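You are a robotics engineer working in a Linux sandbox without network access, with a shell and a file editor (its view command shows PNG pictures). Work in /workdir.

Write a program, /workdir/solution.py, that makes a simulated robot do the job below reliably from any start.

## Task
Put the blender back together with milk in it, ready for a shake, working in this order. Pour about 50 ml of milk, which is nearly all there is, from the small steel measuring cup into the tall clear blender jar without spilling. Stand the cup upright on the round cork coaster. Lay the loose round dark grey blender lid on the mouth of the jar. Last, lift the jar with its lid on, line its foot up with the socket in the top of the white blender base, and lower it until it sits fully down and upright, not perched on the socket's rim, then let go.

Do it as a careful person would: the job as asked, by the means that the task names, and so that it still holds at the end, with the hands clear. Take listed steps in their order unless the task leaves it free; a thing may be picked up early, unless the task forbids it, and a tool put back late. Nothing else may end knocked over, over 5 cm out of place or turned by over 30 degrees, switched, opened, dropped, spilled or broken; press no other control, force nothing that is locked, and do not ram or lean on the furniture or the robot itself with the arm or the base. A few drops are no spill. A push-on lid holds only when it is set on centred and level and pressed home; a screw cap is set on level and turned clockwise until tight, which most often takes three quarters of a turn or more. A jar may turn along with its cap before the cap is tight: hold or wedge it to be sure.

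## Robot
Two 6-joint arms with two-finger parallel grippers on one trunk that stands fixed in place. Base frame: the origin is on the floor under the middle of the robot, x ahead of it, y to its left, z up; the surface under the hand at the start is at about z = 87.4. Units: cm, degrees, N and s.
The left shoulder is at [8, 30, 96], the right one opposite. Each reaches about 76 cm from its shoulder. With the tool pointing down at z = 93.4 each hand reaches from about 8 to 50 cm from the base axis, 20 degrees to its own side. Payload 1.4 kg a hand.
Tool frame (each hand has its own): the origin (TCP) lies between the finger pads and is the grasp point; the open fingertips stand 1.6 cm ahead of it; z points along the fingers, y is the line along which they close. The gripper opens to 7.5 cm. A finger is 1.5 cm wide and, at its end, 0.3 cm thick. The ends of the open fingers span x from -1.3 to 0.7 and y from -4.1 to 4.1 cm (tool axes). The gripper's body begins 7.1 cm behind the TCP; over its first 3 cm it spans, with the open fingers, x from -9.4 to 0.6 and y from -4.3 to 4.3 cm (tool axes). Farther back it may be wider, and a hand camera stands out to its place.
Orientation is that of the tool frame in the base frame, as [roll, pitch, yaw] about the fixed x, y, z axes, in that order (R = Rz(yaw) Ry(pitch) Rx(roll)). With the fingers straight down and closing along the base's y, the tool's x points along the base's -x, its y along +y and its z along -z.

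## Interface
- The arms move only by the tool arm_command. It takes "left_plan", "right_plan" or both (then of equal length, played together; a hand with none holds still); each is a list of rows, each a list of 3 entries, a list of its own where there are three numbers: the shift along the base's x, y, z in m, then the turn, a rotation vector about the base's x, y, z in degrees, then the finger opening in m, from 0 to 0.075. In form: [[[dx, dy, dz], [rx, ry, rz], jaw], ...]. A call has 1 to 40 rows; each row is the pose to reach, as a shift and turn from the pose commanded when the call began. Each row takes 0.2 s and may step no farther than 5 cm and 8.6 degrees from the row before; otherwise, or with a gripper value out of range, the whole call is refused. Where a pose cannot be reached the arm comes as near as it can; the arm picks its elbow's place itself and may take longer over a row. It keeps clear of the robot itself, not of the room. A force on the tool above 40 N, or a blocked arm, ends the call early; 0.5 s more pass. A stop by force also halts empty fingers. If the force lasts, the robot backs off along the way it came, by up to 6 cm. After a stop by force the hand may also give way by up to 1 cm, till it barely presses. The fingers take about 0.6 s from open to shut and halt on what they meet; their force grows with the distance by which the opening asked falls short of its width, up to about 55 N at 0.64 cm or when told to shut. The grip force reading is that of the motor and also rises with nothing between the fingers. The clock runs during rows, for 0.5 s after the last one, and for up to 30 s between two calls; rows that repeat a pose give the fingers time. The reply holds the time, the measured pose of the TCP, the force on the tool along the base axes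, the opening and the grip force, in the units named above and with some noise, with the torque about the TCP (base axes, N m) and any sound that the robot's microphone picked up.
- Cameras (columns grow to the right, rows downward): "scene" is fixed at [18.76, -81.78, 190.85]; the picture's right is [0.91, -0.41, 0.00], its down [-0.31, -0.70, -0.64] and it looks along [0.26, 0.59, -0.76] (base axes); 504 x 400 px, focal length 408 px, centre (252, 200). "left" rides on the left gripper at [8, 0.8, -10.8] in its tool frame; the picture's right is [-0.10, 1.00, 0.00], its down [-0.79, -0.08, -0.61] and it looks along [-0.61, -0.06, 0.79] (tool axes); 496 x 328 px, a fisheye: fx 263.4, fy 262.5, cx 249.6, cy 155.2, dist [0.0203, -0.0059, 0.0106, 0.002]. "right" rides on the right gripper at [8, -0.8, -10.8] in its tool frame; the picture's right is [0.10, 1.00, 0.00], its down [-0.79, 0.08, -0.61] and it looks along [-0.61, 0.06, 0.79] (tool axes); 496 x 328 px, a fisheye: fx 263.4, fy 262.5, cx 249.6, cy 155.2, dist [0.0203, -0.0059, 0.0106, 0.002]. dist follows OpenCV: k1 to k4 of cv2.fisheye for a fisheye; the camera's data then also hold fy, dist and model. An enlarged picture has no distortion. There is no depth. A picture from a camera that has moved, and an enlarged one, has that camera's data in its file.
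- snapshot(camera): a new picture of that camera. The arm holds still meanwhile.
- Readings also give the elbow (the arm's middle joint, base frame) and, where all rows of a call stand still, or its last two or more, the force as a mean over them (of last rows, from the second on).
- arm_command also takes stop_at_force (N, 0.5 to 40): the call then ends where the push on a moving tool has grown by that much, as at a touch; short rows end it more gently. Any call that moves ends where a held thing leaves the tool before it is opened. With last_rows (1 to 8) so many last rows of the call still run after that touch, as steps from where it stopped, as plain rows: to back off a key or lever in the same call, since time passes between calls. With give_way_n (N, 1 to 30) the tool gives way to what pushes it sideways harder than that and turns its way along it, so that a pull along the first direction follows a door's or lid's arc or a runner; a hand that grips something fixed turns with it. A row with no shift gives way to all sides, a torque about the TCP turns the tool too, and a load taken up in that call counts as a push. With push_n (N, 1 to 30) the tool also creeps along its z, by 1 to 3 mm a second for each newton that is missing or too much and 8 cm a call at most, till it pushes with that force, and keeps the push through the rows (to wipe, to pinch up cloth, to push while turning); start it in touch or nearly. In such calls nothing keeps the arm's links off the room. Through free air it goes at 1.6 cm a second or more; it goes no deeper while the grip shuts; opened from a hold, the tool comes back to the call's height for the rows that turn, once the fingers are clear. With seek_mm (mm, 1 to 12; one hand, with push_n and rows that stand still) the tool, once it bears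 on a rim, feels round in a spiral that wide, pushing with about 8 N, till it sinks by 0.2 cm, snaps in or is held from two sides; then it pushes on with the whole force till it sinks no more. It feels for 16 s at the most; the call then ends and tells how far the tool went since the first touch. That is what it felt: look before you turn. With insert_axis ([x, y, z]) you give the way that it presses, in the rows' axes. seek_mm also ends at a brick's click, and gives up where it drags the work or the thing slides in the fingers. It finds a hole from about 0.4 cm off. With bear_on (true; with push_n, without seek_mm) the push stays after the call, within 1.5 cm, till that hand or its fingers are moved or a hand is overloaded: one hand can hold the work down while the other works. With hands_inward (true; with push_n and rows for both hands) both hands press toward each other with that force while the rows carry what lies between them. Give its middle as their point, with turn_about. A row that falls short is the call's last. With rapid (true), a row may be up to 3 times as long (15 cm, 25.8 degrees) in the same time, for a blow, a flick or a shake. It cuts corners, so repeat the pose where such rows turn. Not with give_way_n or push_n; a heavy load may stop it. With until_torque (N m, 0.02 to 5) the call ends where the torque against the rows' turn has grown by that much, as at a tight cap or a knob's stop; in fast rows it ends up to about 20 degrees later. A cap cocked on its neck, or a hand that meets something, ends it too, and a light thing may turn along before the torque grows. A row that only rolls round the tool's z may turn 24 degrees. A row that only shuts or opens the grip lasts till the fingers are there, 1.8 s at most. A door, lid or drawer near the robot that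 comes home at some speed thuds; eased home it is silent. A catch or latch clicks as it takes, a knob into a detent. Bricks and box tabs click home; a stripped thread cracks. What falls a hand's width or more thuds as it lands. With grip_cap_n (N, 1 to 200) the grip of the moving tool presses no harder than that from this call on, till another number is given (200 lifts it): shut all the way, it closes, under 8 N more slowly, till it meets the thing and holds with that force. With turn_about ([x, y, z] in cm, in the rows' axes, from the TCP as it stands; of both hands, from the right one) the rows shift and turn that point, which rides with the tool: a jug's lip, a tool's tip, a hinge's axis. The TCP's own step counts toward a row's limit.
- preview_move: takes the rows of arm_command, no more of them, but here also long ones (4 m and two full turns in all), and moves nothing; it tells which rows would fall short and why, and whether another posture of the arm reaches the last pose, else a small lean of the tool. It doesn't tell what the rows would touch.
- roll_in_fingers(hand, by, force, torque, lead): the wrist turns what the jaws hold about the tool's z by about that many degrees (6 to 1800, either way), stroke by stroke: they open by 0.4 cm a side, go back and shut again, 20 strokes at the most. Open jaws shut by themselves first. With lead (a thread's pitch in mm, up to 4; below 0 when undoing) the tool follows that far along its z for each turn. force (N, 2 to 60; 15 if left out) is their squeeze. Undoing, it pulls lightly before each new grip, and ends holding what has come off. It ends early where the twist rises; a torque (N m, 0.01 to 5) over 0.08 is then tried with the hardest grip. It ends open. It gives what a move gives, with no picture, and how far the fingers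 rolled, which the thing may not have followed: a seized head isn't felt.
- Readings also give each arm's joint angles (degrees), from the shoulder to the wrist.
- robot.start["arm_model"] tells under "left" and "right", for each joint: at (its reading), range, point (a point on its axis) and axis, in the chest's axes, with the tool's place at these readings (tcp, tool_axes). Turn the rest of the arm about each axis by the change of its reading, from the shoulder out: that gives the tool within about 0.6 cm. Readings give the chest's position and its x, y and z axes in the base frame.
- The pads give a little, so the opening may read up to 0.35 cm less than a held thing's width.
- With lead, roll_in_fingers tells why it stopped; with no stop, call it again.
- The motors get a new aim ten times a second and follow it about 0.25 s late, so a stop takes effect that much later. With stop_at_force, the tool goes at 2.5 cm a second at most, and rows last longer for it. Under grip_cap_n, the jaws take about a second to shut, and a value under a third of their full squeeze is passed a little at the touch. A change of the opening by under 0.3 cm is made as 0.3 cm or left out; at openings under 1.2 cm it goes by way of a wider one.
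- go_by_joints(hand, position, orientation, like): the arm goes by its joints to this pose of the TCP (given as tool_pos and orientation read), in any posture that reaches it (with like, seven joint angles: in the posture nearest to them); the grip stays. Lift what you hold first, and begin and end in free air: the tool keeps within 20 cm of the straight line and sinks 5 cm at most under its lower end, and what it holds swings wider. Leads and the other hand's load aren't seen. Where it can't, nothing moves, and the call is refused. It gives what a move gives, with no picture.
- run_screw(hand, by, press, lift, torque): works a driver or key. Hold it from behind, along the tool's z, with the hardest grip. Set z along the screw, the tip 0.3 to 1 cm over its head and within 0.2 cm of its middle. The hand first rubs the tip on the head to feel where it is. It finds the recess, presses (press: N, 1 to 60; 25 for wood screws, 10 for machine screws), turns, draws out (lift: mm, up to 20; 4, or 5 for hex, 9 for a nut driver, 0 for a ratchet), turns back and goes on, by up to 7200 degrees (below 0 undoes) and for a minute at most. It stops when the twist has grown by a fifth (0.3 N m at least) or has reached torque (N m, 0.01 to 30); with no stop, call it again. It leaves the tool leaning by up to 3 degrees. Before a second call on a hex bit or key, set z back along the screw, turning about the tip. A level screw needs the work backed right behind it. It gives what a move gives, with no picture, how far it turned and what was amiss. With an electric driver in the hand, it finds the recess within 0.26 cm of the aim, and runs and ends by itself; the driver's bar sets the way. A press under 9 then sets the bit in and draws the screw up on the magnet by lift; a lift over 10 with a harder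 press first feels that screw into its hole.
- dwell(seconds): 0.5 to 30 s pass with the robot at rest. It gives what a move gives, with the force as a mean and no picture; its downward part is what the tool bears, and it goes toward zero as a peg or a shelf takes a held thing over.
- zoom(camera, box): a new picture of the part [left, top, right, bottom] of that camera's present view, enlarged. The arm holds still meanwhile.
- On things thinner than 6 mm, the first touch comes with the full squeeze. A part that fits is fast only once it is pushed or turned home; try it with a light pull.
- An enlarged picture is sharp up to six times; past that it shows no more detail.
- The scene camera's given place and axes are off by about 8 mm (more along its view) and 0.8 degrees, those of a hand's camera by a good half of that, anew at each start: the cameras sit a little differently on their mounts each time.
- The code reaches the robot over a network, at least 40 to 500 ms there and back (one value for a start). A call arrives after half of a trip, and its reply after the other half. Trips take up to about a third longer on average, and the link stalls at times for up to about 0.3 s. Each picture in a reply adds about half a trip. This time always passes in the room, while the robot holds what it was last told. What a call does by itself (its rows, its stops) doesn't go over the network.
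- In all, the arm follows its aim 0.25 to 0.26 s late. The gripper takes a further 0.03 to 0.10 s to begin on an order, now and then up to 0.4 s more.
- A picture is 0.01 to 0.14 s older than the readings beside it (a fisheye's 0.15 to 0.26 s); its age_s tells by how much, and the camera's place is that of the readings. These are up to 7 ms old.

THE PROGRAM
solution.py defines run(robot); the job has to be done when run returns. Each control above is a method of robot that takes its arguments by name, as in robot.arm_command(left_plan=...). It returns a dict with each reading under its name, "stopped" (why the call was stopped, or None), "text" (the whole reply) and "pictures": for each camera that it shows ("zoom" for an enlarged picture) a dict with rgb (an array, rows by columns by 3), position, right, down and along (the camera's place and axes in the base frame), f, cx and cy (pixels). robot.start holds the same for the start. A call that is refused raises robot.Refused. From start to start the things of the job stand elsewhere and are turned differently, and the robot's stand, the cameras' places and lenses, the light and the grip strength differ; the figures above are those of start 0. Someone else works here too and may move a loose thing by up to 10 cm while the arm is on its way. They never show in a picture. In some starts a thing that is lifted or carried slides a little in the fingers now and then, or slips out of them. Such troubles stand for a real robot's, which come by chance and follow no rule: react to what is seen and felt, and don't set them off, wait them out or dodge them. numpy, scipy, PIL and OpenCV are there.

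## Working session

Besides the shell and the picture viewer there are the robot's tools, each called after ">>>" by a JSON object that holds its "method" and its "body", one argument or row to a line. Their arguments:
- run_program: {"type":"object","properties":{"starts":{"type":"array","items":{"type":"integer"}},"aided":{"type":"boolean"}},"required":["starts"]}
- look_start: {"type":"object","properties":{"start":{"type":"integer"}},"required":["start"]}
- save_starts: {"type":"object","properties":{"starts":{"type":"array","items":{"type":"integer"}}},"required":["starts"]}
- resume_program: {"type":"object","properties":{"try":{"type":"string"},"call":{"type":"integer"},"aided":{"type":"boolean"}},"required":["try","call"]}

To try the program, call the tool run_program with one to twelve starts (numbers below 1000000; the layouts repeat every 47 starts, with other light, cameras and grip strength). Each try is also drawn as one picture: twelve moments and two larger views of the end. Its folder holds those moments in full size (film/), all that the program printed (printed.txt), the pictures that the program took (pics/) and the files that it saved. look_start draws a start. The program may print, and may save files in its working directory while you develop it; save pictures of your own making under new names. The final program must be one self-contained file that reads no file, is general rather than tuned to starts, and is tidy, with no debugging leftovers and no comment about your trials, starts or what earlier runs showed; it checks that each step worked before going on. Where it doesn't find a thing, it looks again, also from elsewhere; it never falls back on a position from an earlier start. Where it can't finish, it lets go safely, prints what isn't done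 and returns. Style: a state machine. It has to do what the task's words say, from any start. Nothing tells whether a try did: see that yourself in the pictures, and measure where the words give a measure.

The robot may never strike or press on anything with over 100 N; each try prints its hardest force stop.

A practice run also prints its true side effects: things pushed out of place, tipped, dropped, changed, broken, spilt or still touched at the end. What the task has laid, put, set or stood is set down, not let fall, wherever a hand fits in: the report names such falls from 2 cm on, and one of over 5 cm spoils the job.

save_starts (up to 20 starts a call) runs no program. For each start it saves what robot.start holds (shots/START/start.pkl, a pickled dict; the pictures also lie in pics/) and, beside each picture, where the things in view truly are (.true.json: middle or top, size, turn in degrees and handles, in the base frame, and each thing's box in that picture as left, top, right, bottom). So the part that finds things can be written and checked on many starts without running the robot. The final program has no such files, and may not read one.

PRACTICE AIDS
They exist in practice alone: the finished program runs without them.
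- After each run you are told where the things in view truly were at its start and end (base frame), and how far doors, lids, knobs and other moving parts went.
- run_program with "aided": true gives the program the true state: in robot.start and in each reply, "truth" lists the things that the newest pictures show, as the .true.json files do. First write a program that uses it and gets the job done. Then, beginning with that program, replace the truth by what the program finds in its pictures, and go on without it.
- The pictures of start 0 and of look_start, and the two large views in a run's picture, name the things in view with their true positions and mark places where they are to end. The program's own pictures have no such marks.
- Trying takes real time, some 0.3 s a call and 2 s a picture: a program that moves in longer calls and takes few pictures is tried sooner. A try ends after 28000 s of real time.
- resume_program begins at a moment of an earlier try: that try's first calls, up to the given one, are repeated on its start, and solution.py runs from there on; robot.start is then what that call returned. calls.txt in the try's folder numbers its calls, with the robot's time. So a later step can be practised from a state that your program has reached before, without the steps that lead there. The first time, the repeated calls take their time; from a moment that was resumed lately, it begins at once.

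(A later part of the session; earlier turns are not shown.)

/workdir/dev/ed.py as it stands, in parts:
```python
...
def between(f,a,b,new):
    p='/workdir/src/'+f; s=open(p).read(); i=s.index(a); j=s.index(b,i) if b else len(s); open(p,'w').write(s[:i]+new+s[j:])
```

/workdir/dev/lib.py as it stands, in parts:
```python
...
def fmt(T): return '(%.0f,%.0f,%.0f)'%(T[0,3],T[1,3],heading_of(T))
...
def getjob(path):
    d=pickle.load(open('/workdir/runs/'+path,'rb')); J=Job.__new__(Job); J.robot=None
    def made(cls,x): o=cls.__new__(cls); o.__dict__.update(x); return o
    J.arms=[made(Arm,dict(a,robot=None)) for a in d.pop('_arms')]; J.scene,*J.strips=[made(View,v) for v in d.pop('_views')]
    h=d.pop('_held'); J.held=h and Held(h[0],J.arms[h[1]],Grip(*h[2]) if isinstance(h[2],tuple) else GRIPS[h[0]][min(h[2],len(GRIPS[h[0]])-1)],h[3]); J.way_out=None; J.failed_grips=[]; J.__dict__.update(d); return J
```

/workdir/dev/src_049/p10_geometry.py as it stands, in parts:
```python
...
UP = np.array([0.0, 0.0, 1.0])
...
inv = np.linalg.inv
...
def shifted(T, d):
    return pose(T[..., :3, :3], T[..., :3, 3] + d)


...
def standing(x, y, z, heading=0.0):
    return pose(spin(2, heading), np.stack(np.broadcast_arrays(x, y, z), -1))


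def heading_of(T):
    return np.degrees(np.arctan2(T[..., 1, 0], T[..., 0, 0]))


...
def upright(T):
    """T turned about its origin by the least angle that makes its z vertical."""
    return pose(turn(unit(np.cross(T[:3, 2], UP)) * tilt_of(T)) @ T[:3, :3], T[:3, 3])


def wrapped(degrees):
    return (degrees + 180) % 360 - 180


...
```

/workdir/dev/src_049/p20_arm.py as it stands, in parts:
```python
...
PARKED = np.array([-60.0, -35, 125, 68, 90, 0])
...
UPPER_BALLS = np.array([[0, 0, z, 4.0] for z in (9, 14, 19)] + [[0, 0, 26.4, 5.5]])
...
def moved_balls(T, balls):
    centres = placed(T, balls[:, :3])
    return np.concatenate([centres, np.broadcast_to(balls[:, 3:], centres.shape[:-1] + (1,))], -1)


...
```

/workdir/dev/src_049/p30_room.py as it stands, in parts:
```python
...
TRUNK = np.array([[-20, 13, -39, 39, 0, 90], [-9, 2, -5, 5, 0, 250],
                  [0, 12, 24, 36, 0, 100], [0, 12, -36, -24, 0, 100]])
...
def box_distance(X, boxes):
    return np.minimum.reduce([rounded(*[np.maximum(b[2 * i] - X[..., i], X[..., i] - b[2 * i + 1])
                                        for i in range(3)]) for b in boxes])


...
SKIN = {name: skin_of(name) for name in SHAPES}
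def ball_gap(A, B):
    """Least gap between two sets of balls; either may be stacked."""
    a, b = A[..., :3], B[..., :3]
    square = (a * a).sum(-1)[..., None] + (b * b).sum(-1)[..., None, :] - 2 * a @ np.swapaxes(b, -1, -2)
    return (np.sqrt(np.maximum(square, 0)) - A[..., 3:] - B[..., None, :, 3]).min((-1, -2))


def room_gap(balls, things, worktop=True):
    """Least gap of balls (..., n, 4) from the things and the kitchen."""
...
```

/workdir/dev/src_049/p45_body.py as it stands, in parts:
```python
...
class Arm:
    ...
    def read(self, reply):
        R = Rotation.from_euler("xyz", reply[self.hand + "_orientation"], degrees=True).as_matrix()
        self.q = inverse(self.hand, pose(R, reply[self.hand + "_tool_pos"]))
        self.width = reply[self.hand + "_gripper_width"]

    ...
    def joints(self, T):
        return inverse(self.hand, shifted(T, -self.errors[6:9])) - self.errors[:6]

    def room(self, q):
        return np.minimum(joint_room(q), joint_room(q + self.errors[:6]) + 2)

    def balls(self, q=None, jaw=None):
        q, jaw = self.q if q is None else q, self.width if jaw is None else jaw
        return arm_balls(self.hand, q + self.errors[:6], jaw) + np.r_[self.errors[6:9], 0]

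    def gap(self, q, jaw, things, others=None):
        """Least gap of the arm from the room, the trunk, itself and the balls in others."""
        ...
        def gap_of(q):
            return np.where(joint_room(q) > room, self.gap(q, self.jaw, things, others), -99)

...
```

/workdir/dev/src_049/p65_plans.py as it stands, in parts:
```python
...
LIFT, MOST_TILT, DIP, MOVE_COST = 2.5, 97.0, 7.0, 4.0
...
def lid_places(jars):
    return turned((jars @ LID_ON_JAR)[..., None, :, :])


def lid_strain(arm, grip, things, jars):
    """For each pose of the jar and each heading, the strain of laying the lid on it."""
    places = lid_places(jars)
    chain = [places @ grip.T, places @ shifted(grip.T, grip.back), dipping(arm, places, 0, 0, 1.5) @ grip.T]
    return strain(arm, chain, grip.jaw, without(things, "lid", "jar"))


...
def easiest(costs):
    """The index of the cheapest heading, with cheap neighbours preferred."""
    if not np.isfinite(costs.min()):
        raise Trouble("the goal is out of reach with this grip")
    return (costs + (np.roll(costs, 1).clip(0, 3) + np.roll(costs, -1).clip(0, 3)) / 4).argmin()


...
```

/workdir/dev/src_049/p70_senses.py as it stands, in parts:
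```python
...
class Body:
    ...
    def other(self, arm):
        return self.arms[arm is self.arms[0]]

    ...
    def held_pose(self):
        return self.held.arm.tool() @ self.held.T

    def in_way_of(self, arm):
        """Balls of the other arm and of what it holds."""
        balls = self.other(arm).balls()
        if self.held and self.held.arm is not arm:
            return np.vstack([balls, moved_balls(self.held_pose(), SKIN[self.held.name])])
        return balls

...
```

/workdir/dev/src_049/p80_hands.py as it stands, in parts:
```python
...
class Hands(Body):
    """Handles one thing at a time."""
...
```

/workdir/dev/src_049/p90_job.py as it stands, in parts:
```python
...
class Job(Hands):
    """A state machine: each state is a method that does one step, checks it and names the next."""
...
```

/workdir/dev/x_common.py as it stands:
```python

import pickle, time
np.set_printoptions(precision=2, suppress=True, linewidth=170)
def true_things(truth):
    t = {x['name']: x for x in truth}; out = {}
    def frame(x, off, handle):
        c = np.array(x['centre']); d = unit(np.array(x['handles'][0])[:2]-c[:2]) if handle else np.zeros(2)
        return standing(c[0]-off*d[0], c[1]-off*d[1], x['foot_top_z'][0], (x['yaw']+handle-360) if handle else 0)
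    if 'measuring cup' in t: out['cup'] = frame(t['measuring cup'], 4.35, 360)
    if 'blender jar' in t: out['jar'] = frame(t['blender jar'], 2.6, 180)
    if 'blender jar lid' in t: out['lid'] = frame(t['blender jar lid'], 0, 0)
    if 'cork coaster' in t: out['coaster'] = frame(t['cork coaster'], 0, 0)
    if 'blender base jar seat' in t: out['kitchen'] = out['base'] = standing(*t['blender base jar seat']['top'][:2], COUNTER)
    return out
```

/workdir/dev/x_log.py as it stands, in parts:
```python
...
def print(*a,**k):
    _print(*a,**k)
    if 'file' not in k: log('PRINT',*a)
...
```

```bash
cd /workdir; cat src/p20_arm.py; cd dev; export OMP_NUM_THREADS=1; cat > r2.py <<'E'
from lib import *
J=getjob('049_start36/state316.pkl')
for n,T in J.things.items(): print(n,fmt(T),T[2,3])
name,arm,grip,in_tool=J.held
print(fmt(J.held_pose()),arm.q,arm.room(arm.q), J.other(arm).q)
c=lid_strain(arm, grip, J.things, J.things["jar"]); print(c)
best=easiest(c); goal=shifted(lid_places(J.things["jar"])[best], LIFT * UP); print(fmt(goal),arm.joints(goal@inv(in_tool)))
start=upright(J.held_pose()); others=J.in_way_of(arm)
def parts(states):
    q, skin = arm.joints(standing(*states.T) @ inv(in_tool)), moved_balls(standing(*states.T), SKIN[name])
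    return np.c_[states,arm.gap(q, arm.width, J.things, others), room_gap(skin, J.things),ball_gap(skin, others) - 2, box_distance(skin[..., :3], TRUNK).min(-1),ball_gap(skin, arm.balls(q)[:, -len(UPPER_BALLS):]),arm.room(q),q]
a=np.r_[start[:3,3],heading_of(start)]; b=np.r_[goal[:3,3],heading_of(start)+wrapped(heading_of(goal)-heading_of(start))]
print(parts(np.linspace(a,b,11)).round(1))
print(parts(np.linspace(a,a+[0,0,24,0],9)).round(1))
E
python r2.py
```

```text
# ---------------------------------------------------------------- the arms

SIDE = {"left": 1.0, "right": -1.0}
OTHER = {"left": "right", "right": "left"}
UPPER_ARM, FOREARM, FOREARM_BEND, WRIST = 26.40, 25.22, 13.77, 7.41
TOOL = np.array([4.41, 0.0, 16.62])
JOINT_LOW = np.array([-148.0, -88, 2, -88, 2, -118])
JOINT_HIGH = np.array([173.0, 118, 175, 88, 178, 118])
PARKED = np.array([-60.0, -35, 125, 68, 90, 0])
WIDE = 7.5


def arm_root(hand):
    return np.array([6.0, 30.0 * SIDE[hand], 96.0])


def link_frames(hand, q):
    """Frames of upper arm, forearm, wrist and tool for joint angles (..., 6)."""
    s, q = SIDE[hand], np.asarray(q, float)
    swing = spin(2, -s * q[..., 0])
    upper = pose(swing @ spin(1, q[..., 1]), arm_root(hand) + 2 * swing[..., 0])
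    fore = upper @ pose(spin(1, q[..., 2]), UPPER_ARM * UP)
    wrist = fore @ pose(spin(1, q[..., 3]), spin(1, -FOREARM_BEND) @ (FOREARM * UP))
    flange = pose(spin(0, s * (90 - q[..., 4])) @ spin(2, -s * q[..., 5]), WRIST * UP)
    return upper, fore, wrist, wrist @ flange @ pose(p=TOOL)


def forward(hand, q):
    return link_frames(hand, q)[3]


def inverse(hand, T):
    """Joint angles (elbow up) for tool poses; where the arm is too short, it stretches toward them."""
    s, R = SIDE[hand], T[..., :3, :3]
    w = T[..., :3, 3] - R @ TOOL - arm_root(hand)
    swing = bearing(w)
    M = spin(2, -swing) @ R
    pitch = (np.arctan2(M[..., 0, 2], M[..., 2, 2]) + 0.5) % (2 * np.pi) - 0.5
    N = spin(1, -np.degrees(pitch)) @ M
    yaw = np.degrees(np.arctan2(-N[..., 1, 2], N[..., 2, 2]))
    roll = np.degrees(np.arctan2(-N[..., 0, 1], N[..., 0, 0]))
    out = np.hypot(w[..., 0], w[..., 1]) - 2 - WRIST * np.sin(pitch)
    high = w[..., 2] - WRIST * np.cos(pitch)
    c = (out ** 2 + high ** 2 - UPPER_ARM ** 2 - FOREARM ** 2) / (2 * UPPER_ARM * FOREARM)
    bend = np.arccos(np.clip(c, -1, 0.985))
    inner = np.arctan2(FOREARM * np.sin(bend), UPPER_ARM + FOREARM * np.cos(bend))
    shoulder = np.degrees(np.arctan2(out, high) - inner)
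    elbow = np.degrees(bend) + FOREARM_BEND
    return np.stack([-s * swing, shoulder, elbow, np.degrees(pitch) - shoulder - elbow,
                     90 - s * yaw, -s * roll], -1)


def joint_room(q):
    """Degrees to the nearest joint stop, stretched elbow or wrist lock, with some kept back to bear a load."""
    low = JOINT_LOW + [0, 0, 32, 8, 5, 0]
    high = JOINT_HIGH - [0, 0, 0, 0, 5, 0]
    return np.minimum(q - low, high - q).min(-1)


# Balls (x, y, z, radius) that cover each link in its own frame.
UPPER_BALLS = np.array([[0, 0, z, 4.0] for z in (9, 14, 19)] + [[0, 0, 26.4, 5.5]])
FORE_BALLS = np.array([[-6, 0, z, 4.2] for z in (2, 7, 12, 16, 20)])
WRIST_BALLS = np.array([[0, 0, 0, 4.4], [-5.2, 0, 7, 4.2], [-7.6, 0, 7, 4.5], [-5, 0, 3, 3.4]])
PALM_BALLS = np.array(
    [[-4.4, 0, z, 3.4] for z in (-18, -15.5, -13, -10.5)]
    + [[x, y, -7.6, 1.6] for x in (-8.4, -4.4, -0.4) for y in (-3.2, 0, 3.2)]
    + [[-8.6, 0, -9.3, 2.0]] + [[x, 0, -12.3, 1.1] for x in (0.5, 2.5, 4.5, 6.5)])
FINGER_BALLS = np.array(
    [[0.3, 0.15, 1.2, 0.4], [-0.8, 0.15, 1.1, 0.4], [0.3, 0.2, 0.1, 0.45], [-1.2, 0.2, 0.0, 0.45],
     [0.2, 0.3, -1.0, 0.55], [-1.7, 0.3, -1.1, 0.55], [0.0, 0.4, -2.2, 0.7], [-2.4, 0.4, -2.3, 0.7],
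     [-0.2, 0.7, -3.6, 0.9], [-3.6, 0.6, -3.6, 0.9], [-0.3, 1.1, -5.1, 1.1], [0.0, 1.7, -6.3, 0.9],
     [-3.0, 1.0, -5.5, 1.3], [-5.5, 0.8, -5.0, 1.1], [-7.8, 0.8, -6.0, 1.1]])
FINGER_BALLS = np.vstack([FINGER_BALLS, FINGER_BALLS * [1, -1, 1, 1]])


def moved_balls(T, balls):
    centres = placed(T, balls[:, :3])
    return np.concatenate([centres, np.broadcast_to(balls[:, 3:], centres.shape[:-1] + (1,))], -1)


def hand_balls(hand, jaw):
    fingers = FINGER_BALLS + np.sign(FINGER_BALLS[:, 1:2]) * [0, jaw / 2, 0, 0]
    return np.vstack([fingers, PALM_BALLS, [8.7, 0.8 * SIDE[hand], -11.9, 1.8]])


def arm_balls(hand, q, jaw):
    """All balls of an arm; those of the fingers come first."""
    upper, fore, wrist, tool = link_frames(hand, q)
    return np.concatenate([moved_balls(tool, hand_balls(hand, jaw)), moved_balls(wrist, WRIST_BALLS),
                           moved_balls(fore, FORE_BALLS), moved_balls(upper, UPPER_BALLS)], -2)


base (77,-25,0) 91.39999999999999
kitchen (77,-25,0) 91.39999999999999
coaster (45,9,0) 91.4
cup (45,9,-161) 91.9
jar (45,-32,91) 91.4
(51,-49,0) [-30.13  14.68 102.77  13.72  67.79 -21.99] 60.79318821804475 [-60.   -35.52 125.13  68.08  90.43  -0.18]
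[ inf  inf  inf  inf  inf  inf  inf  inf  inf  inf  inf  inf  inf  inf  inf 1.48 0.   0.   0.   0.   0.04  inf  inf  inf]
(45,-32,-14) [  0.85  -1.3   70.01  59.39 103.24   6.52]
[[ 51.  -49.1  93.8   0.    4.2   2.4  72.3  32.2  33.5  60.8 -30.1  14.7 102.7  13.8  67.8 -22. ]
 [ 50.4 -47.4  95.9  -1.4   4.1   3.   70.   31.6  32.5  63.5 -27.9  10.5 103.1  16.7  70.5 -19.5]
 [ 49.8 -45.7  98.1  -2.8   2.    1.1  67.8  31.   31.7  66.4 -25.6   6.7 102.8  20.   73.4 -16.9]
 [ 49.2 -43.9 100.2  -4.2   0.   -0.7  65.7  30.6  30.9  64.3 -23.    3.3 101.6  23.7  76.5 -14.3]
 [ 48.5 -42.2 102.4  -5.6  -1.7  -2.5  63.6  29.7  30.1  60.2 -20.3   0.6  99.7  27.8  79.8 -11.6]
 [ 47.9 -40.5 104.5  -7.   -0.8  -2.9  61.6  29.1  29.3  55.9 -17.3  -1.6  97.1  32.1  83.2  -8.9]
 [ 47.3 -38.8 106.7  -8.5  -0.2  -1.6  59.6  28.7  28.5  51.2 -14.1  -3.1  93.6  36.8  86.9  -6.1]
 [ 46.7 -37.  108.8  -9.9  -0.6  -0.7  57.7  28.7  27.9  46.2 -10.7  -3.9  89.3  41.8  90.7  -3.1]
 [ 46.1 -35.3 111.  -11.3   0.7  -0.1  55.8  28.9  27.1  40.8  -7.   -3.9  84.   47.2  94.8  -0.1]
 [ 45.4 -33.6 113.1 -12.7   3.2  -0.1  54.   29.2  26.2  35.   -3.2  -3.1  77.7  53.   98.9   3.1]
 [ 44.8 -31.9 115.3 -14.1   6.    1.9  52.2  29.7  24.3  28.6   0.8  -1.3  70.   59.4 103.2   6.5]]
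[[ 51.  -49.1  93.8   0.    4.2   2.4  72.3  32.2  33.5  60.8 -30.1  14.7 102.7  13.8  67.8 -22. ]
 [ 51.  -49.1  96.8   0.    5.9   4.8  71.5  32.7  33.1  60.8 -30.1  13.6  97.2  20.5  67.8 -22. ]
 [ 51.  -49.1  99.8   0.    5.6   4.5  70.9  33.5  32.4  56.8 -30.1  13.2  90.8  27.2  67.8 -22. ]
 [ 51.  -49.1 102.8   0.    5.4   4.3  70.4  33.9  31.2  49.5 -30.1  13.6  83.5  34.2  67.8 -22. ]
 [ 51.  -49.1 105.8   0.    5.3   4.   70.   34.2  29.4  40.9 -30.1  14.9  74.9  41.4  67.8 -22. ]
 [ 51.  -49.1 108.8   0.    6.    3.8  69.6  34.9  27.2  30.5 -30.1  17.4  64.5  49.4  67.8 -22. ]
 [ 51.  -49.1 111.8   0.    7.6   3.7  69.5  35.7  24.4  16.9 -30.1  21.6  50.9  58.7  67.8 -22. ]
 [ 51.  -49.1 114.8   0.    9.5   3.9  69.4  36.8  19.8  -7.2 -30.1  31.3  26.8  73.1  67.8 -22. ]
 [ 51.  -49.1 117.8   0.    9.3   5.7  69.4  38.1  19.9 -10.2 -30.1  30.8  23.8  76.6  67.8 -22. ]]
```

```bash
cd /workdir/dev; export OMP_NUM_THREADS=1; cat >> r2.py <<'E'
t=time.time(); parts(np.linspace(a,b,600)); print(time.time()-t)
q=np.linspace(arm.q,PARKED,600); t=time.time(); arm.gap(q,7.5,J.things,others); print(time.time()-t)
E
python r2.py | tail -2; cd ..; grep -h PRINT runs/0[34]*/log.txt | sed 's/.*PRINT //' | grep -v "About\|ready" | sort | uniq -c | sort -rn | head -40; head -30 src/p10_geometry.py
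```

```text
0.08202195167541504
0.036982059478759766
     31 stand_cup: no grip on the cup leads to its goal
     23 take_cup: the cup is not where the hand went for it
     16 survey: the base is not to be found
     16 inspect: not everything is in its place
     15 take_lid: no grip on the lid leads to its goal
     14 take_jar: the closed jar is not to be found
     12 free_hand: a pose on the way is out of reach
     11 free_hand: there is no free way for the lid
      9 lay_lid: the lid does not lie flat on the jar
      8 Not done: seat the jar in the base
      7 take_jar: Trouble: the closed jar is not to be found
      5 pour: there is no free way for the cup
      5 Not done: lay the lid on the jar; seat the jar in the base
      4 stand_cup: the coaster has moved
      4 stand_cup: a pose on the way is out of reach
      4 give_up: there is no free way for the lid
      4 give_up: a pose on the way is out of reach
      4 calibrate: the jar has moved
      3 seat_jar: it found no way there; nothing moved
      3 lay_lid: there is no free way for the lid
      3 Not done: stand the cup on the coaster; lay the lid on the jar; seat the jar in the base
      2 take_cup: the cup has slid in the fingers
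      2 stand_cup: the cup has slid in the fingers
      2 stand_cup: Trouble: there is no free way for the cup
      2 seat_jar: the jar's foot does not enter the socket
      2 Not done: pour the milk; stand the cup on the coaster; lay the lid on the jar; seat the jar in the base
      1 take_lid: stopped in row 3 (right hand): the held thing left the tool; the commanded pose is now the measured one
      1 take_jar: it found no way there; nothing moved
      1 take_cup: the cup has slipped out of the fingers
      1 take_cup: stopped in row 2 (right hand): the held thing left the tool; the commanded pose is now the measured one
      1 seat_jar: the closed jar has slid in the fingers
      1 seat_jar: stopped in row 2 (right hand): the arm was blocked; the commanded pose is now the measured one
      1 seat_jar: Trouble: the jar's foot does not enter the socket
      1 recover: the closed jar is not to be found
      1 recover: stopped in row 1 (right hand): the held thing left the tool; the commanded pose is now the measured one
      1 pour: the cup has slid in the fingers
      1 place_jar: the jar is not where the hand went for it
      1 place_jar: the jar has slid in the fingers
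      1 place_jar: stopped in row 3 (right hand): the arm was blocked; the commanded pose is now the measured one
      1 place_jar: stopped in row 1 (right hand): the arm was blocked; the commanded pose is now the measured one
from collections import namedtuple
from itertools import product

import cv2
import numpy as np
from scipy.ndimage import maximum_filter
from scipy.optimize import least_squares
from scipy.spatial.distance import cdist
from scipy.spatial.transform import Rotation, Slerp

# ---------------------------------------------------------------- geometry

UP = np.array([0.0, 0.0, 1.0])


class Trouble(Exception):
    """A step did not work; the state machine decides what follows."""


def spin(axis, degrees):
    """Rotation matrices about the x, y or z axis (0, 1, 2) for one angle or many."""
    a = np.radians(np.asarray(degrees, float))
    i, j = (axis + 1) % 3, (axis + 2) % 3
    R = np.zeros(a.shape + (3, 3))
    R[..., axis, axis] = 1
    R[..., i, i] = R[..., j, j] = np.cos(a)
    R[..., j, i] = np.sin(a)
    R[..., i, j] = -np.sin(a)
    return R
```

```bash
cd /workdir/dev; export OMP_NUM_THREADS=1; cat ed.py; cat > /tmp/new_route.py <<'E'
TRAVEL_GAP, TIGHT_GAP = 1.8, 0.9


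def find_route(start, goal, scale, spread, gap_of, rng):
    """States that lead from start to goal around obstacles, or None. A tree grows from each end till the two meet.

    The gap that is asked for grows from what the two ends have to TRAVEL_GAP, or else to TIGHT_GAP.
    """
    ends = np.array([start, goal])
    at_ends = gap_of(ends) - 0.2

    def length(d):
        return np.linalg.norm(d / scale, axis=-1)

    def free(states):
        flat = states.reshape(-1, len(goal))
        asked = np.minimum(wanted, (at_ends + 0.08 * length(flat[:, None] - ends)).min(1))
        return (gap_of(flat) > asked).reshape(states.shape[:-1])

    def free_share(a, b):
        """For each straight way from a to b, the share of it that is free."""
        steps, share = np.ceil(length(b - a) / 1.2) + 1, np.zeros(len(b))
        going = np.arange(len(b))
        while len(going):
            t = np.minimum(share[going] + np.arange(1, 9)[:, None] / steps[going], 1)
            fine = np.cumprod(free(a[going] + t[..., None] * (b - a)[going]), axis=0)
            share[going] = np.maximum(share[going], (t * fine).max(0))
            going = going[(fine[-1] > 0) & (share[going] < 1)]
        return share

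    def grow(tree, targets):
        """Lengthens the nearest ways of a tree toward the targets; gives the new ways and which of them arrive."""
        tips = np.array([way[-1] for way in tree])
        nearest = cdist(targets / scale, tips / scale).argmin(1)
        share = free_share(tips[nearest], targets)
        ways = [tree[i] + [tips[i] + s * (target - tips[i])] for i, s, target in zip(nearest, share, targets)]
        tree += [way for way, s in zip(ways, share) if s > 0]
        return ways, share == 1

    def line(corners, step=1.0):
        legs = [np.linspace(a, b, int(length(b - a) / step) + 2)[1:] for a, b in zip(corners, corners[1:])]
        return np.vstack([corners[0]] + legs)

    def shortened(corners):
        """The way back, with the corners cut."""
        points, kept = line(corners[::-1], 4.0), [corners[-1]]
        while len(points) > 1:
            seen = free_share(np.broadcast_to(points[0], points.shape), points) == 1
            points = points[max(np.flatnonzero(seen).max(initial=0), 1):]
            kept.append(points[0])
        return kept

    wanted, trees = TRAVEL_GAP, ([[start]], [[goal]])
    if free_share(ends[:1], ends[1:])[0] == 1:
        return line(ends)
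    for turn in range(60):
        wanted, size = TRAVEL_GAP if turn < 30 else TIGHT_GAP, (50, len(goal))
        share = np.clip(rng.uniform(-0.3, 1.3, (50, 1)) + rng.normal(0, 0.4, size), 0, 1)
        targets = start + share * (goal - start) + (1 + turn % 6 / 3) * spread * rng.normal(size=size) * rng.random((50, 1))
        out, _ = grow(trees[turn % 2], targets)
        back, met = grow(trees[1 - turn % 2], np.array([way[-1] for way in out]))
        routes = [out[i] + back[i][-2::-1] for i in np.flatnonzero(met)]
        if routes:
            corners = min(routes, key=lambda way: length(np.diff(way, axis=0)).sum())
            return line(shortened(shortened(corners[::-1] if turn % 2 else corners)))
    return None


E
cat > r3.py <<'E'
from lib import *
old=find_route
exec(open('/tmp/new_route.py').read()); new=find_route
res=[]
def both(*a):
    out=[]
    for f in (old,new):
        t=time.time(); r=f(*a); dt=time.time()-t
        out+= [np.nan,np.nan,dt] if r is None else [np.linalg.norm(np.diff(r,axis=0)/a[2],axis=1).sum(),a[4](r).min(),dt]
        if r is not None: assert np.allclose(r[0],a[0]) and np.allclose(r[-1],a[1])
    d=np.linalg.norm((a[1]-a[0])/a[2])
    if not (abs(out[0]-d)<0.01 and abs(out[3]-d)<0.01): print(TAG,'%.0f'%d,a[4](np.array(a[:2])).round(1),np.array(out).round(1),flush=True); res.append(out)
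    return r
find_route=both
Job.travel=lambda *a,**k:None; Job.watch=lambda s:None; Job.park=lambda s,*a:None
class Done(Exception): pass
for p in sorted(glob.glob('/workdir/runs/049_start*/state*.pkl')):
    J=getjob(p[14:]); TAG=p[18:]+' '+J._state
    if J._state not in('pour','lay_lid','seat_jar','stand_cup') or not J.held: continue
    if 'start36' in p and J._clock[1]>325: continue
    def carry(s,g): Hands.carry(s,g); raise Done
    Job.carry=carry; Job.find=lambda *a:None
    try: getattr(J,J._state)()
    except Done: pass
    except Trouble as e: print(TAG,e)
print(np.nanmean(res,0))
E
timeout 550 python r3.py
```

```text
def edit(f,*pairs):
    p='/workdir/src/'+f if not f.startswith('/') else f; s=open(p).read()
    for a,b in pairs:
        if s.count(a)!=1: print('MISS',f,s.count(a),a[:70]); continue
        s=s.replace(a,b)
    open(p,'w').write(s)
def between(f,a,b,new):
    p='/workdir/src/'+f; s=open(p).read(); i=s.index(a); j=s.index(b,i) if b else len(s); open(p,'w').write(s[:i]+new+s[j:])
start33/state174.pkl pour there is no free way for the cup
start33/state178.pkl pour there is no free way for the cup
start36/state175.pkl pour there is no free way for the cup
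start36/state316.pkl lay_lid there is no free way for the lid
start36/state320.pkl lay_lid there is no free way for the lid
start36/state324.pkl lay_lid there is no free way for the lid
nan/workdir/dev/r3.py:26: RuntimeWarning: Mean of empty slice
  print(np.nanmean(res,0))
```

```bash
cd /workdir/dev; export OMP_NUM_THREADS=1; sed -i 's/^find_route=both/import lib; lib.find_route=both/' r3.py; timeout 550 python r3.py
```

```text
start21/state114.pkl pour 35 [2.6 1.4] [48.   1.4  1.8 47.1  1.4  0.4]
start21/state141.pkl stand_cup 29 [1.4 1.7] [35.5  1.4  0.6 35.6  1.4  0.3]
start21/state207.pkl lay_lid 44 [2.5 1.9] [48.4  1.8  0.6 48.6  1.9  0.3]
start21/state268.pkl seat_jar 40 [2.3 2.6] [43.3  2.3  1.2 43.5  2.3  0.5]
start21/state275.pkl seat_jar 41 [3.9 2.6] [43.8  2.6  1.2 44.   1.9  0.5]
start26/state163.pkl pour 37 [3.  1.4] [46.   1.4  1.5 49.1  1.4  0.4]
start26/state191.pkl stand_cup 32 [1.9 2.5] [36.2  1.9  0.6 36.5  1.9  0.3]
start26/state357.pkl lay_lid 33 [2.8 1.9] [81.   1.9  1.4 56.4  1.9  0.5]
start26/state415.pkl seat_jar 44 [2.5 2.6] [46.2  2.5  1.1 46.9  2.5  0.4]
start27/state161.pkl pour 36 [3.  1.4] [66.4  1.4  1.9 51.1  1.4  0.5]
start27/state187.pkl stand_cup 34 [2.  2.5] [37.5  2.   0.6 37.7  2.   0.3]
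start27/state305.pkl lay_lid 41 [2.5 1.9] [47.8  1.9  1.  46.9  1.8  0.2]
start27/state368.pkl seat_jar 39 [2.3 2.6] [40.7  2.1  1.1 41.6  2.3  0.5]
start28/state224.pkl pour 34 [2.3 1.4] [46.6  1.4  1.9 42.3  1.4  0.3]
start28/state251.pkl stand_cup 29 [1.7 2.5] [36.   1.7  1.9 40.   1.7  0.2]
start28/state373.pkl lay_lid 49 [2.3 1.9] [54.4  1.9  0.5 54.6  1.9  0.3]
start28/state470.pkl seat_jar 39 [2.1 2.6] [42.1  1.8  1.1 40.3  1.8  0.5]
start30/state157.pkl pour 35 [2.4 1.4] [49.5  1.4  1.5 45.7  1.4  0.4]
start30/state183.pkl stand_cup 28 [1.7 2.5] [34.3  1.7  0.6 32.3  1.7  0.2]
start30/state288.pkl lay_lid 50 [2.5 1.9] [54.2  1.9  0.5 56.1  1.9  0.3]
start30/state344.pkl seat_jar 40 [2.6 2.6] [43.4  2.6  1.1 41.9  2.5  0.5]
start31/state124.pkl pour 41 [2.4 1.4] [48.1  1.4  0.6 48.8  1.4  0.3]
start31/state150.pkl stand_cup 29 [1.5 2.5] [34.4  1.5  1.4 45.7  1.5  0.4]
start31/state259.pkl lay_lid 54 [2.4 1.9] [58.   1.9  0.5 57.   1.9  0.3]
start31/state316.pkl seat_jar 42 [2.5 2.6] [43.9  2.2  1.1 43.6  2.4  0.5]
start32/state196.pkl pour 35 [2.1 1.4] [48.5  1.4  1.6 43.5  1.4  0.2]
start32/state222.pkl stand_cup 34 [1.9 2.5] [40.2  1.9  0.5 39.5  1.9  0.5]
start32/state346.pkl lay_lid 36 [2.2 1.9] [43.6  1.9  1.4 44.4  1.9  0.2]
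start32/state403.pkl seat_jar 37 [2.3 2.6] [38.5  2.1  1.1 38.7  2.1  0.4]
start33/state174.pkl pour 37 [2.8 1.4] [ nan  nan  2.1 52.8  1.4  0.4]
start33/state178.pkl pour 37 [2.8 1.4] [ nan  nan  2.  62.7  1.4  0.7]
start33/state182.pkl pour 37 [2.8 1.4] [60.3  1.4  1.2 57.9  1.4  1.1]
start33/state209.pkl stand_cup 27 [1.4 2.5] [30.7  1.4  1.1 34.4  1.4  0.2]
start33/state397.pkl lay_lid 38 [2.2 1.9] [62.8  1.9  1.5 92.6  1.9  0.7]
start33/state460.pkl seat_jar 47 [2.6 2.6] [49.3  2.5  1.2 50.6  2.   0.5]
start34/state124.pkl pour 27 [2.2 1.4] [32.7  1.4  0.6 35.   1.4  0.3]
start34/state147.pkl stand_cup 30 [1.8 2.5] [55.2  1.8  1.6 49.4  1.8  0.6]
start34/state256.pkl lay_lid 54 [2.6 1.9] [59.6  1.9  0.5 56.9  1.9  0.3]
start34/state312.pkl seat_jar 41 [2.4 2.6] [43.5  2.4  1.1 41.8  1.8  0.4]
start35/state170.pkl pour 36 [2.9 1.4] [49.4  1.4  1.4 44.2  1.4  0.4]
start35/state181.pkl pour 28 [10.3  1.4] [29.3  1.4  0.6 28.5  1.4  0.2]
start35/state203.pkl stand_cup 23 [1.5 2.5] [33.9  1.5  1.6 35.3  1.5  0.2]
start35/state309.pkl lay_lid 47 [2.5 1.9] [52.   1.9  0.5 53.7  1.9  0.3]
start35/state373.pkl seat_jar 39 [2.4 2.6] [41.   2.4  1.2 43.   2.2  0.5]
start36/state175.pkl pour 33 [2.5 1.4] [ nan  nan  2.6 45.1  1.4  0.2]
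start36/state179.pkl pour 33 [2.5 1.4] [41.9  1.4  1.6 44.5  1.4  0.2]
start36/state205.pkl stand_cup 25 [1.3 2.5] [32.2  1.3  2.  31.   1.3  0.3]
start36/state316.pkl lay_lid 28 [2.4 1.9] [ nan  nan  2.1 40.   1.9  0.2]
start36/state320.pkl lay_lid 28 [2.4 1.9] [ nan  nan  2.1 41.6  1.9  0.4]
start36/state324.pkl lay_lid 28 [2.4 1.9] [ nan  nan  2.  41.1  1.9  0.2]
start37/state216.pkl pour 31 [2.3 1.4] [45.   1.4  2.  44.   1.4  0.2]
start37/state242.pkl stand_cup 30 [1.4 2.5] [43.5  1.4  1.5 35.6  1.4  0.3]
start37/state418.pkl lay_lid 34 [3.  1.9] [74.5  1.9  1.6 43.6  1.9  0.4]
start37/state479.pkl seat_jar 44 [2.2 2.6] [47.   2.2  1.2 45.9  2.2  0.5]
[46.25  1.8   1.26 45.39  1.75  0.38]
```

```bash
cd /workdir/dev; export OMP_NUM_THREADS=1; python - <<'E'
from ed import *
f='/tmp/new_route.py'
s=open(f).read()
i=s.index("    wanted, trees = TRAVEL_GAP")
s=s[:i]+'''    def total(corners):
        return length(np.diff(corners, axis=0)).sum()

    trees, found, size = ([[start]], [[goal]]), [], (50, len(goal))
    for wanted, turns in TRAVEL_GAPS:
        if free_share(ends[:1], ends[1:])[0] == 1:
            return line(ends)
        for turn in range(turns):
            share = np.clip(rng.uniform(-0.3, 1.3, (size[0], 1)) + rng.normal(0, 0.4, size), 0, 1)
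            aside = spread * rng.normal(size=size) * rng.uniform(0, 1 + turn % 6 / 3, (size[0], 1))
            out, _ = grow(trees[turn % 2], start + share * (goal - start) + aside)
            back, met = grow(trees[1 - turn % 2], np.array([way[-1] for way in out]))
            if met.any():
                corners = min((out[i] + back[i][-2::-1] for i in np.flatnonzero(met)), key=total)
                found.append(shortened(shortened(corners[::-1] if turn % 2 else corners)))
            if len(found) == 4:
                break
        if found:
            return line(min(found, key=total))
    return None


'''
s=s.replace("TRAVEL_GAP, TIGHT_GAP = 1.8, 0.9","# The gaps to keep on the way, each with the number of turns for which it is tried.\nTRAVEL_GAPS = ((3.0, 8), (1.8, 24), (0.9, 24))")
s=s.replace("The gap that is asked for grows from what the two ends have to TRAVEL_GAP, or else to TIGHT_GAP.","The gap that is asked for grows from what the two ends have to the one that is wanted.")
open(f,'w').write(s)
E
timeout 550 python r3.py | awk 'NR%3==0 || /start3[36]/ || /^\[/'
```

```text
start21/state207.pkl lay_lid 44 [2.5 1.9] [48.4  1.8  0.6 51.4  1.9  1.2]
start26/state163.pkl pour 37 [3.  1.4] [46.   1.4  1.6 50.3  1.4  1.1]
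start26/state415.pkl seat_jar 44 [2.5 2.6] [46.2  2.5  1.2 49.9  2.5  1.7]
start27/state305.pkl lay_lid 41 [2.5 1.9] [47.8  1.9  1.  49.5  1.9  1.1]
start28/state251.pkl stand_cup 29 [1.7 2.5] [36.   1.7  2.2 40.   1.7  0.9]
start30/state157.pkl pour 35 [2.4 1.4] [49.5  1.4  1.5 48.6  1.4  1.1]
start30/state344.pkl seat_jar 40 [2.6 2.6] [43.4  2.6  1.3 42.6  2.6  1.7]
start31/state259.pkl lay_lid 54 [2.4 1.9] [58.   1.9  0.5 59.2  1.9  1.2]
start32/state222.pkl stand_cup 34 [1.9 2.5] [40.2  1.9  0.5 37.2  1.9  1.1]
start33/state174.pkl pour 37 [2.8 1.4] [ nan  nan  2.2 52.   1.4  1.4]
start33/state178.pkl pour 37 [2.8 1.4] [ nan  nan  2.  57.3  1.4  1.5]
start33/state182.pkl pour 37 [2.8 1.4] [60.3  1.4  1.3 61.1  1.4  1.4]
start33/state209.pkl stand_cup 27 [1.4 2.5] [30.7  1.4  1.1 31.2  1.4  0.8]
start33/state397.pkl lay_lid 38 [2.2 1.9] [62.8  1.9  1.4 49.8  1.9  1. ]
start33/state460.pkl seat_jar 47 [2.6 2.6] [49.3  2.5  1.1 50.8  2.6  1.9]
start34/state124.pkl pour 27 [2.2 1.4] [32.7  1.4  0.6 35.   1.4  0.9]
start34/state312.pkl seat_jar 41 [2.4 2.6] [43.5  2.4  1.2 42.8  2.4  1.4]
start35/state203.pkl stand_cup 23 [1.5 2.5] [33.9  1.5  1.5 32.6  1.5  0.7]
start36/state175.pkl pour 33 [2.5 1.4] [ nan  nan  2.3 47.9  1.4  1. ]
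start36/state179.pkl pour 33 [2.5 1.4] [41.9  1.4  1.4 44.5  1.4  0.7]
start36/state205.pkl stand_cup 25 [1.3 2.5] [32.2  1.3  1.7 30.8  1.3  0.7]
start36/state316.pkl lay_lid 28 [2.4 1.9] [ nan  nan  1.9 43.4  1.9  0.7]
start36/state320.pkl lay_lid 28 [2.4 1.9] [ nan  nan  1.9 42.5  1.9  0.8]
start36/state324.pkl lay_lid 28 [2.4 1.9] [ nan  nan  1.8 45.4  1.9  0.8]
start37/state216.pkl pour 31 [2.3 1.4] [45.   1.4  1.7 42.2  1.4  0.7]
start37/state479.pkl seat_jar 44 [2.2 2.6] [47.   2.2  1.  47.1  2.2  1.4]
[46.25  1.8   1.26 45.46  1.8   1.15]
```

```bash
cd /workdir/dev; python - <<'E'
from ed import *
between('p40_routes.py','TRAVEL_GAP = 1.8','def paced',open('/tmp/new_route.py').read())
E
cd ..; for s in 21 26 27 28 30 31 32 33 34 35 37; do echo "--$s"; grep "PRINT\|STOPPED\|SOUND" runs/049_start$s/log.txt | cut -c1-130; done; grep -v "^.\{0,12\}\(fit\|refine\|missing\)" runs/049_start28/log.txt | cut -c1-190 | sed -n 5,32p
```

```text
--21
 280 #180 PRINT About 51 of 66 ml are in the jar.
 393 #271 PRINT seat_jar: the closed jar has slid in the fingers
--26
 322 #228 PRINT About 49 of 62 ml are in the jar.
--27
 371 #224 PRINT About 45 of 68 ml are in the jar.
--28
 194 #115 STOPPED arm_command stopped in row 2 (right hand): the held thing left the tool; the commanded pose is now the measured 
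 194 #115 PRINT take_cup: stopped in row 2 (right hand): the held thing left the tool; the commanded pose is now the measured one
 239 #151 PRINT take_cup: the cup has slid in the fingers
 406 #266 PRINT stand_cup: the cup has slid in the fingers
 451 #300 PRINT About 48 of 67 ml are in the jar.
--30
 364 #220 PRINT About 51 of 65 ml are in the jar.
--31
 283 #193 PRINT About 47 of 66 ml are in the jar.
--32
 181 #127 PRINT take_cup: the cup has slid in the fingers
 324 #237 PRINT stand_cup: the cup has slid in the fingers
 357 #270 PRINT About 44 of 64 ml are in the jar.
--33
 280 #174 PRINT pour: there is no free way for the cup
 288 #178 PRINT pour: there is no free way for the cup
 389 #243 PRINT About 50 of 66 ml are in the jar.
 454 #289 PRINT place_jar: the jar has slid in the fingers
--34
 304 #189 PRINT About 47 of 64 ml are in the jar.
 443 #287 SOUND heard: snap
--35
 135 #68 PRINT calibrate: the jar has moved
 295 #177 PRINT pour: the cup has slid in the fingers
 383 #234 PRINT About 47 of 68 ml are in the jar.
--37
 401 #290 PRINT About 50 of 65 ml are in the jar.
 159 #86 == take_cup real 363 cpu 57 pics 60
 163 #93 milk 67.2 [-1.0, 67.1] L11
 163 #95 plan cup 8.2 right rim25 (44.76,-32.97,91.40 h-120.0 t0.0)
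 186 #110 closed 0.43 F 54.5
 190 #114 held cup (44.42,-31.11,93.46 h8.4 t1.6) d [ 0.33  0.46 -0.13] [ 0.7 -1.4 -2.2] [0.52 0.52] w 0.39 F 55.4 TRUE [47.8, -31.1, 96.6] y6.0 t3 z93.6 L14
 194 #115 STOPPED arm_command stopped in row 2 (right hand): the held thing left the tool; the commanded pose is now the measured one
 194 #115 PRINT take_cup: stopped in row 2 (right hand): the held thing left the tool; the commanded pose is now the measured one
 194 #115 == recover real 419 cpu 62 pics 73
 201 #121 == take_cup real 428 cpu 63 pics 74
 201 #123 plan cup 8.6 right rim45 (44.76,-32.97,91.40 h-120.0 t0.0)
 218 #137 closed 0.59 F 55.1
 222 #141 held cup (45.13,-32.01,93.38 h10.3 t2.4) d [0.35 0.16 0.04] [ 0.4 -1.8 -0.6] [0.24 0.53] w 0.55 F 54.9 TRUE [48.4, -32.1, 96.6] y2.0 t5 z93.3 L17
 226 #146 held cup (44.84,-31.61,93.36 h8.6 t2.7) d [ 0.27  0.3  -0.13] [ 1.2 -2.6 -1.7] [0.27 0.55] w 0.55 F 55.2 TRUE [48.0, -31.9, 96.6] y2.0 t3 z93.6 L18
 239 #151 held cup (44.67,-33.03,93.77 h-127.5 t2.1) d [-0.16  0.19 -0.02] [ 0.4  0.1 -6. ] [0.61 0.49] w 0.55 F 54.8 TRUE [41.2, -36.7, 97.0] y-129.0 t3 z94.0 L19
 239 #151 PRINT take_cup: the cup has slid in the fingers
 239 #151 == recover real 495 cpu 70 pics 87
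 243 #153 == take_cup real 500 cpu 70 pics 88
 243 #166 held cup (44.77,-32.93,93.79 h-128.0 t2.3) d [0.11 0.1  0.02] [ 1.   0.9 -0.6] [0.66 0.48] w 0.55 F 55.0 TRUE [41.3, -36.6, 97.1] y-129.0 t3 z94.0 L27
 273 #176 held cup (44.73,-32.99,93.84 h-128.1 t3.0) d [-0.04 -0.06  0.05] [-1.   0.3 -0. ] [0.64 0.5 ] w 0.55 F 55.0 TRUE [41.3, -36.6, 97.1] y-129.0 t3 z94.1 L30
 284 #177 plan cup 6.0 right rim43 (48.76,-32.97,91.40 h-120.0 t0.0)
 284 #180 held cup (44.75,-32.97,93.84 h-128.0 t3.1) d [0.02 0.01 0.  ] [-0.1 -0.   0.1] [0.62 0.52] w 0.55 F 55.3 TRUE [41.3, -36.6, 97.1] y-129.0 t3 z94.1 L31
 289 #184 held cup (48.57,-32.93,94.10 h-120.1 t0.4) d [-0.18  0.08 -0.  ] [0.4 0.3 0. ] [0.53 0.56] w 0.55 F 55.3 TRUE [45.6, -36.9, 97.1] y-121.0 t2 z94.3 L32
 289 #186 held cup (48.60,-32.94,94.10 h-120.0 t1.0) d [ 0.03 -0.01  0.01] [-0.5 -0.4  0.2] [0.56 0.56] w 0.55 F 55.3 TRUE [45.6, -36.9, 97.1] y-121.0 t2 z94.3 L33
 303 #193 lowered [-0.15 -0.14 -0.28]
 310 #199 == take_cup real 651 cpu 102 pics 120
 314 #204 plan cup 0.8 right hdl52 None
 332 #217 closed 1.76 F 55.3
 336 #221 held cup (48.48,-33.06,93.37 h-119.1 t1.0) d [0.05 0.18 0.03] [ 0.7 -0.8  0.8] [0.35 0.26] w 1.76 F 54.8 TRUE [45.5, -37.2, 96.2] y-120.0 t0 z93.6 L38Traceback (most recent call last):
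  File "<stdin>", line 2, in <module>
  File "/workdir/dev/ed.py", line 8, in between
    p='/workdir/src/'+f; s=open(p).read(); i=s.index(a); j=s.index(b,i) if b else len(s); open(p,'w').write(s[:i]+new+s[j:])
                                                           ~~~~~~~^^^^^
ValueError: substring not found
```

```bash
cd /workdir/dev; python - <<'E'
from ed import *
between('p40_routes.py','TRAVEL_GAP = 1.8',None,open('/tmp/new_route.py').read())
E
cd ..; ls runs/049_start28 | grep -v "look\|state"; tail -3 src/p40_routes.py; head -3 src/p45_body.py; grep -v "^.\{0,12\}\(fit\|refine\|missing\)" runs/049_start32/log.txt | cut -c1-190 | sed -n 5,52p
```

```text
calls.txt
film
film.png
log.txt
pics
printed.txt
solution.py
    return None


def paced(poses, step, angle):
    """Splits a path into the rows of several calls, each starting and ending gently."""
    lengths = np.maximum(np.linalg.norm(np.diff(poses[:, :3, 3], axis=0), axis=1) / step,
 138 #86 == take_cup real 341 cpu 56 pics 60
 141 #93 milk 64.2 [65.4, 63.8] L11
 147 #98 plan cup 6.4 right rim25 (43.95,-27.42,91.40 h-120.0 t0.0)
 165 #115 closed 0.43 F 58.2
 168 #119 held cup (44.23,-20.07,93.81 h-6.3 t2.4) d [ 0.42  0.48 -0.23] [-1.4 -1.1 -4.3] [0.49 0.58] w 0.42 F 58.4 TRUE [48.2, -21.4, 96.9] y-8.0 t2 z93.9 L15
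 172 #123 held cup (43.75,-20.21,93.79 h-3.0 t0.8) d [ 0.01  0.31 -0.13] [ 0.3 -0.8 -1.2] [0.53 0.56] w 0.42 F 58.3 TRUE [47.8, -21.5, 96.8] y-4.0 t1 z94.1 L16
 181 #127 held cup (44.08,-27.54,93.85 h-121.3 t4.5) d [-0.08 -0.13  0.17] [-3.9 -2.3 -0.1] [0.6  0.54] w 0.4 F 57.8 TRUE [41.5, -31.7, 96.8] y-122.0 t4 z93.6 L17
 181 #127 PRINT take_cup: the cup has slid in the fingers
 181 #127 == recover real 436 cpu 66 pics 83
 185 #129 == take_cup real 439 cpu 67 pics 84
 185 #141 held cup (44.15,-27.54,93.87 h-121.5 t4.7) d [0.06 0.   0.02] [ 0.1 -0.4 -0.2] [0.61 0.52] w 0.4 F 58.1 TRUE [41.6, -31.7, 96.8] y-122.0 t4 z93.7 L24
 212 #151 held cup (44.05,-27.50,93.87 h-120.8 t4.2) d [-0.09  0.04  0.01] [0.2 0.5 0.6] [0.59 0.53] w 0.4 F 58.1 TRUE [41.6, -31.7, 96.8] y-122.0 t4 z93.7 L27
 221 #152 plan cup 5.0 right rim21 (43.95,-27.42,91.40 h-120.0 t0.0)
 221 #155 held cup (44.11,-27.54,93.89 h-120.7 t4.9) d [ 0.06 -0.04  0.02] [-0.4 -0.6  0.1] [0.59 0.53] w 0.4 F 57.3 TRUE [41.6, -31.7, 96.8] y-122.0 t4 z93.7 L28
 226 #159 held cup (43.93,-27.48,93.86 h-120.2 t0.9) d [-0.02  0.02  0.02] [ 0.1 -0.2 -0.3] [0.69 0.57] w 0.4 F 58.1 TRUE [41.5, -31.7, 96.6] y-121.0 t0 z93.9 L29
 226 #161 held cup (43.93,-27.49,93.84 h-120.3 t0.7) d [-0.   -0.01 -0.02] [ 0.   0.2 -0. ] [0.66 0.58] w 0.4 F 58.1 TRUE [41.5, -31.7, 96.6] y-121.0 t0 z93.9 L30
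 234 #164 lowered [ 0.02  0.03 -0.17]
 240 #170 == take_cup real 586 cpu 99 pics 115
 244 #175 plan cup 0.0 right hdl52 None
 259 #188 closed 1.74 F 58.2
 263 #192 held cup (43.97,-27.12,93.41 h-119.8 t0.6) d [0.13 0.01 0.02] [ 0.1 -0.7 -0.3] [0.22 0.33] w 1.74 F 58.2 TRUE [41.4, -31.6, 96.2] y-121.0 t1 z93.6 L35
 267 #196 == pour real 645 cpu 103 pics 126
 267 #199 held cup (44.06,-26.95,93.45 h-119.2 t0.3) d [ 0.12  0.23 -0.04] [ 0.1  0.3 -0. ] [0.19 0.33] w 1.74 F 57.7 TRUE [41.4, -31.7, 96.3] y-120.0 t1 z93.6 L36
 274 #203 held cup (50.38,-21.35,106.07 h-144.5 t1.2) d [-0.39 -0.17 -0.1 ] [-0.3  0.6  0.6] [0.63 0.31] w 1.74 F 58.6 TRUE [46.7, -24.7, 109.0] y-146.0 t2 z106.2 L37
 279 #207 held cup (52.08,-10.93,115.94 h-165.3 t0.5) d [-0.03 -0.02  0.1 ] [-0.4 -0.6 -0.7] [0.6  0.26] w 1.74 F 57.6 TRUE [47.9, -12.7, 118.7] y-166.0 t1 z116.0 L38
 283 #211 held cup (45.33,-1.65,114.70 h-165.8 t1.4) d [-0.11 -0.    0.03] [ 1.3  0.1 -0.5] [0.6 0.3] w 1.74 F 58.0 TRUE [41.3, -3.3, 117.4] y-166.0 t1 z114.6 L39
 288 #215 held cup (44.87,0.50,117.41 h-164.9 t40.6) d [-0.22 -0.16  0.01] [0.1 0.4 0.1] [0.62 0.32] w 1.74 F 57.5 TRUE [41.4, -2.6, 119.2] y-165.0 t39 z114.7 L40
 296 #218 held cup (45.18,0.54,118.88 h-165.6 t68.2) d [ 0.1  -0.03 -0.08] [-1.  -0.5 -0.7] [0.59 0.33] w 1.73 F 58.2 TRUE [41.8, -3.3, 119.7] y-165.0 t68 z115.0 L41
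 311 #222 == stand_cup real 841 cpu 116 pics 143
 311 #222 plan cup 0.0 right hdl52 None
 311 #225 held cup (46.01,-1.56,115.17 h-164.4 t1.1) d [ 0.11  0.2  -0.11] [0.6 0.8 0.6] [0.65 0.31] w 1.73 F 58.0 TRUE [42.0, -3.3, 117.8] y-165.0 t1 z115.1 L42
 316 #229 held cup (39.58,6.81,112.00 h-144.2 t2.1) d [-0.08 -0.11 -0.16] [-0.9  0.3  0.3] [0.69 0.26] w 1.73 F 57.7 TRUE [36.4, 3.9, 114.8] y-145.0 t2 z111.8 L43
 320 #233 held cup (41.10,15.19,102.14 h-138.8 t6.0) d [-0.18 -0.37 -0.75] [-3.4  3.   0.2] [0.65 0.17] w 1.73 F 58.1 TRUE [38.3, 12.0, 105.3] y-140.0 t7 z101.7 L44
 324 #237 held cup (42.35,22.57,93.65 h-133.6 t8.6) d [-0.35 -0.97 -0.07] [-2.3  2.4 -0.1] [0.57 0.17] w 1.73 F 58.1 TRUE [40.1, 19.7, 96.5] y-135.0 t9 z92.6 L45
 324 #237 PRINT stand_cup: the cup has slid in the fingers
 324 #237 == recover real 890 cpu 122 pics 155
 326 #239 == stand_cup real 896 cpu 122 pics 156
 326 #239 plan cup 0.0 right hdl60 None
 326 #242 held cup (42.34,22.32,93.81 h-134.0 t8.5) d [-0.01 -0.25  0.16] [-0.1 -0.2 -0.3] [0.6  0.18] w 1.73 F 58.1 TRUE [40.1, 19.7, 96.5] y-135.0 t9 z92.6 L46
 330 #246 held cup (42.96,23.24,94.74 h-134.9 t0.8) d [ 0.    0.02 -0.05] [-0.6 -0.1  0.7] [0.6  0.18] w 1.73 F 57.9 TRUE [40.3, 20.4, 97.0] y-136.0 t1 z94.2 L47
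 330 #248 held cup (42.88,23.24,94.74 h-134.7 t0.8) d [-0.08  0.    0.  ] [-0.1  0.5  0.2] [0.59 0.2 ] w 1.73 F 57.9 TRUE [40.3, 20.4, 97.0] y-136.0 t1 z94.2 L48
 338 #252 lowered [0.35 0.24 0.36]
 344 #260 == check_milk real 938 cpu 127 pics 168
 357 #270 milk 19.8 [23.5, 18.9] L53
 357 #270 PRINT About 44 of 64 ml are in the jar.
 359 #271 == place_jar real 959 cpu 128 pics 175
 359 #272 plan jar 5.4 right b86/l90/z13 (43.95,-12.42,91.40 h135.0 t0.0)
 384 #288 closed 1.5 F 57.8
```

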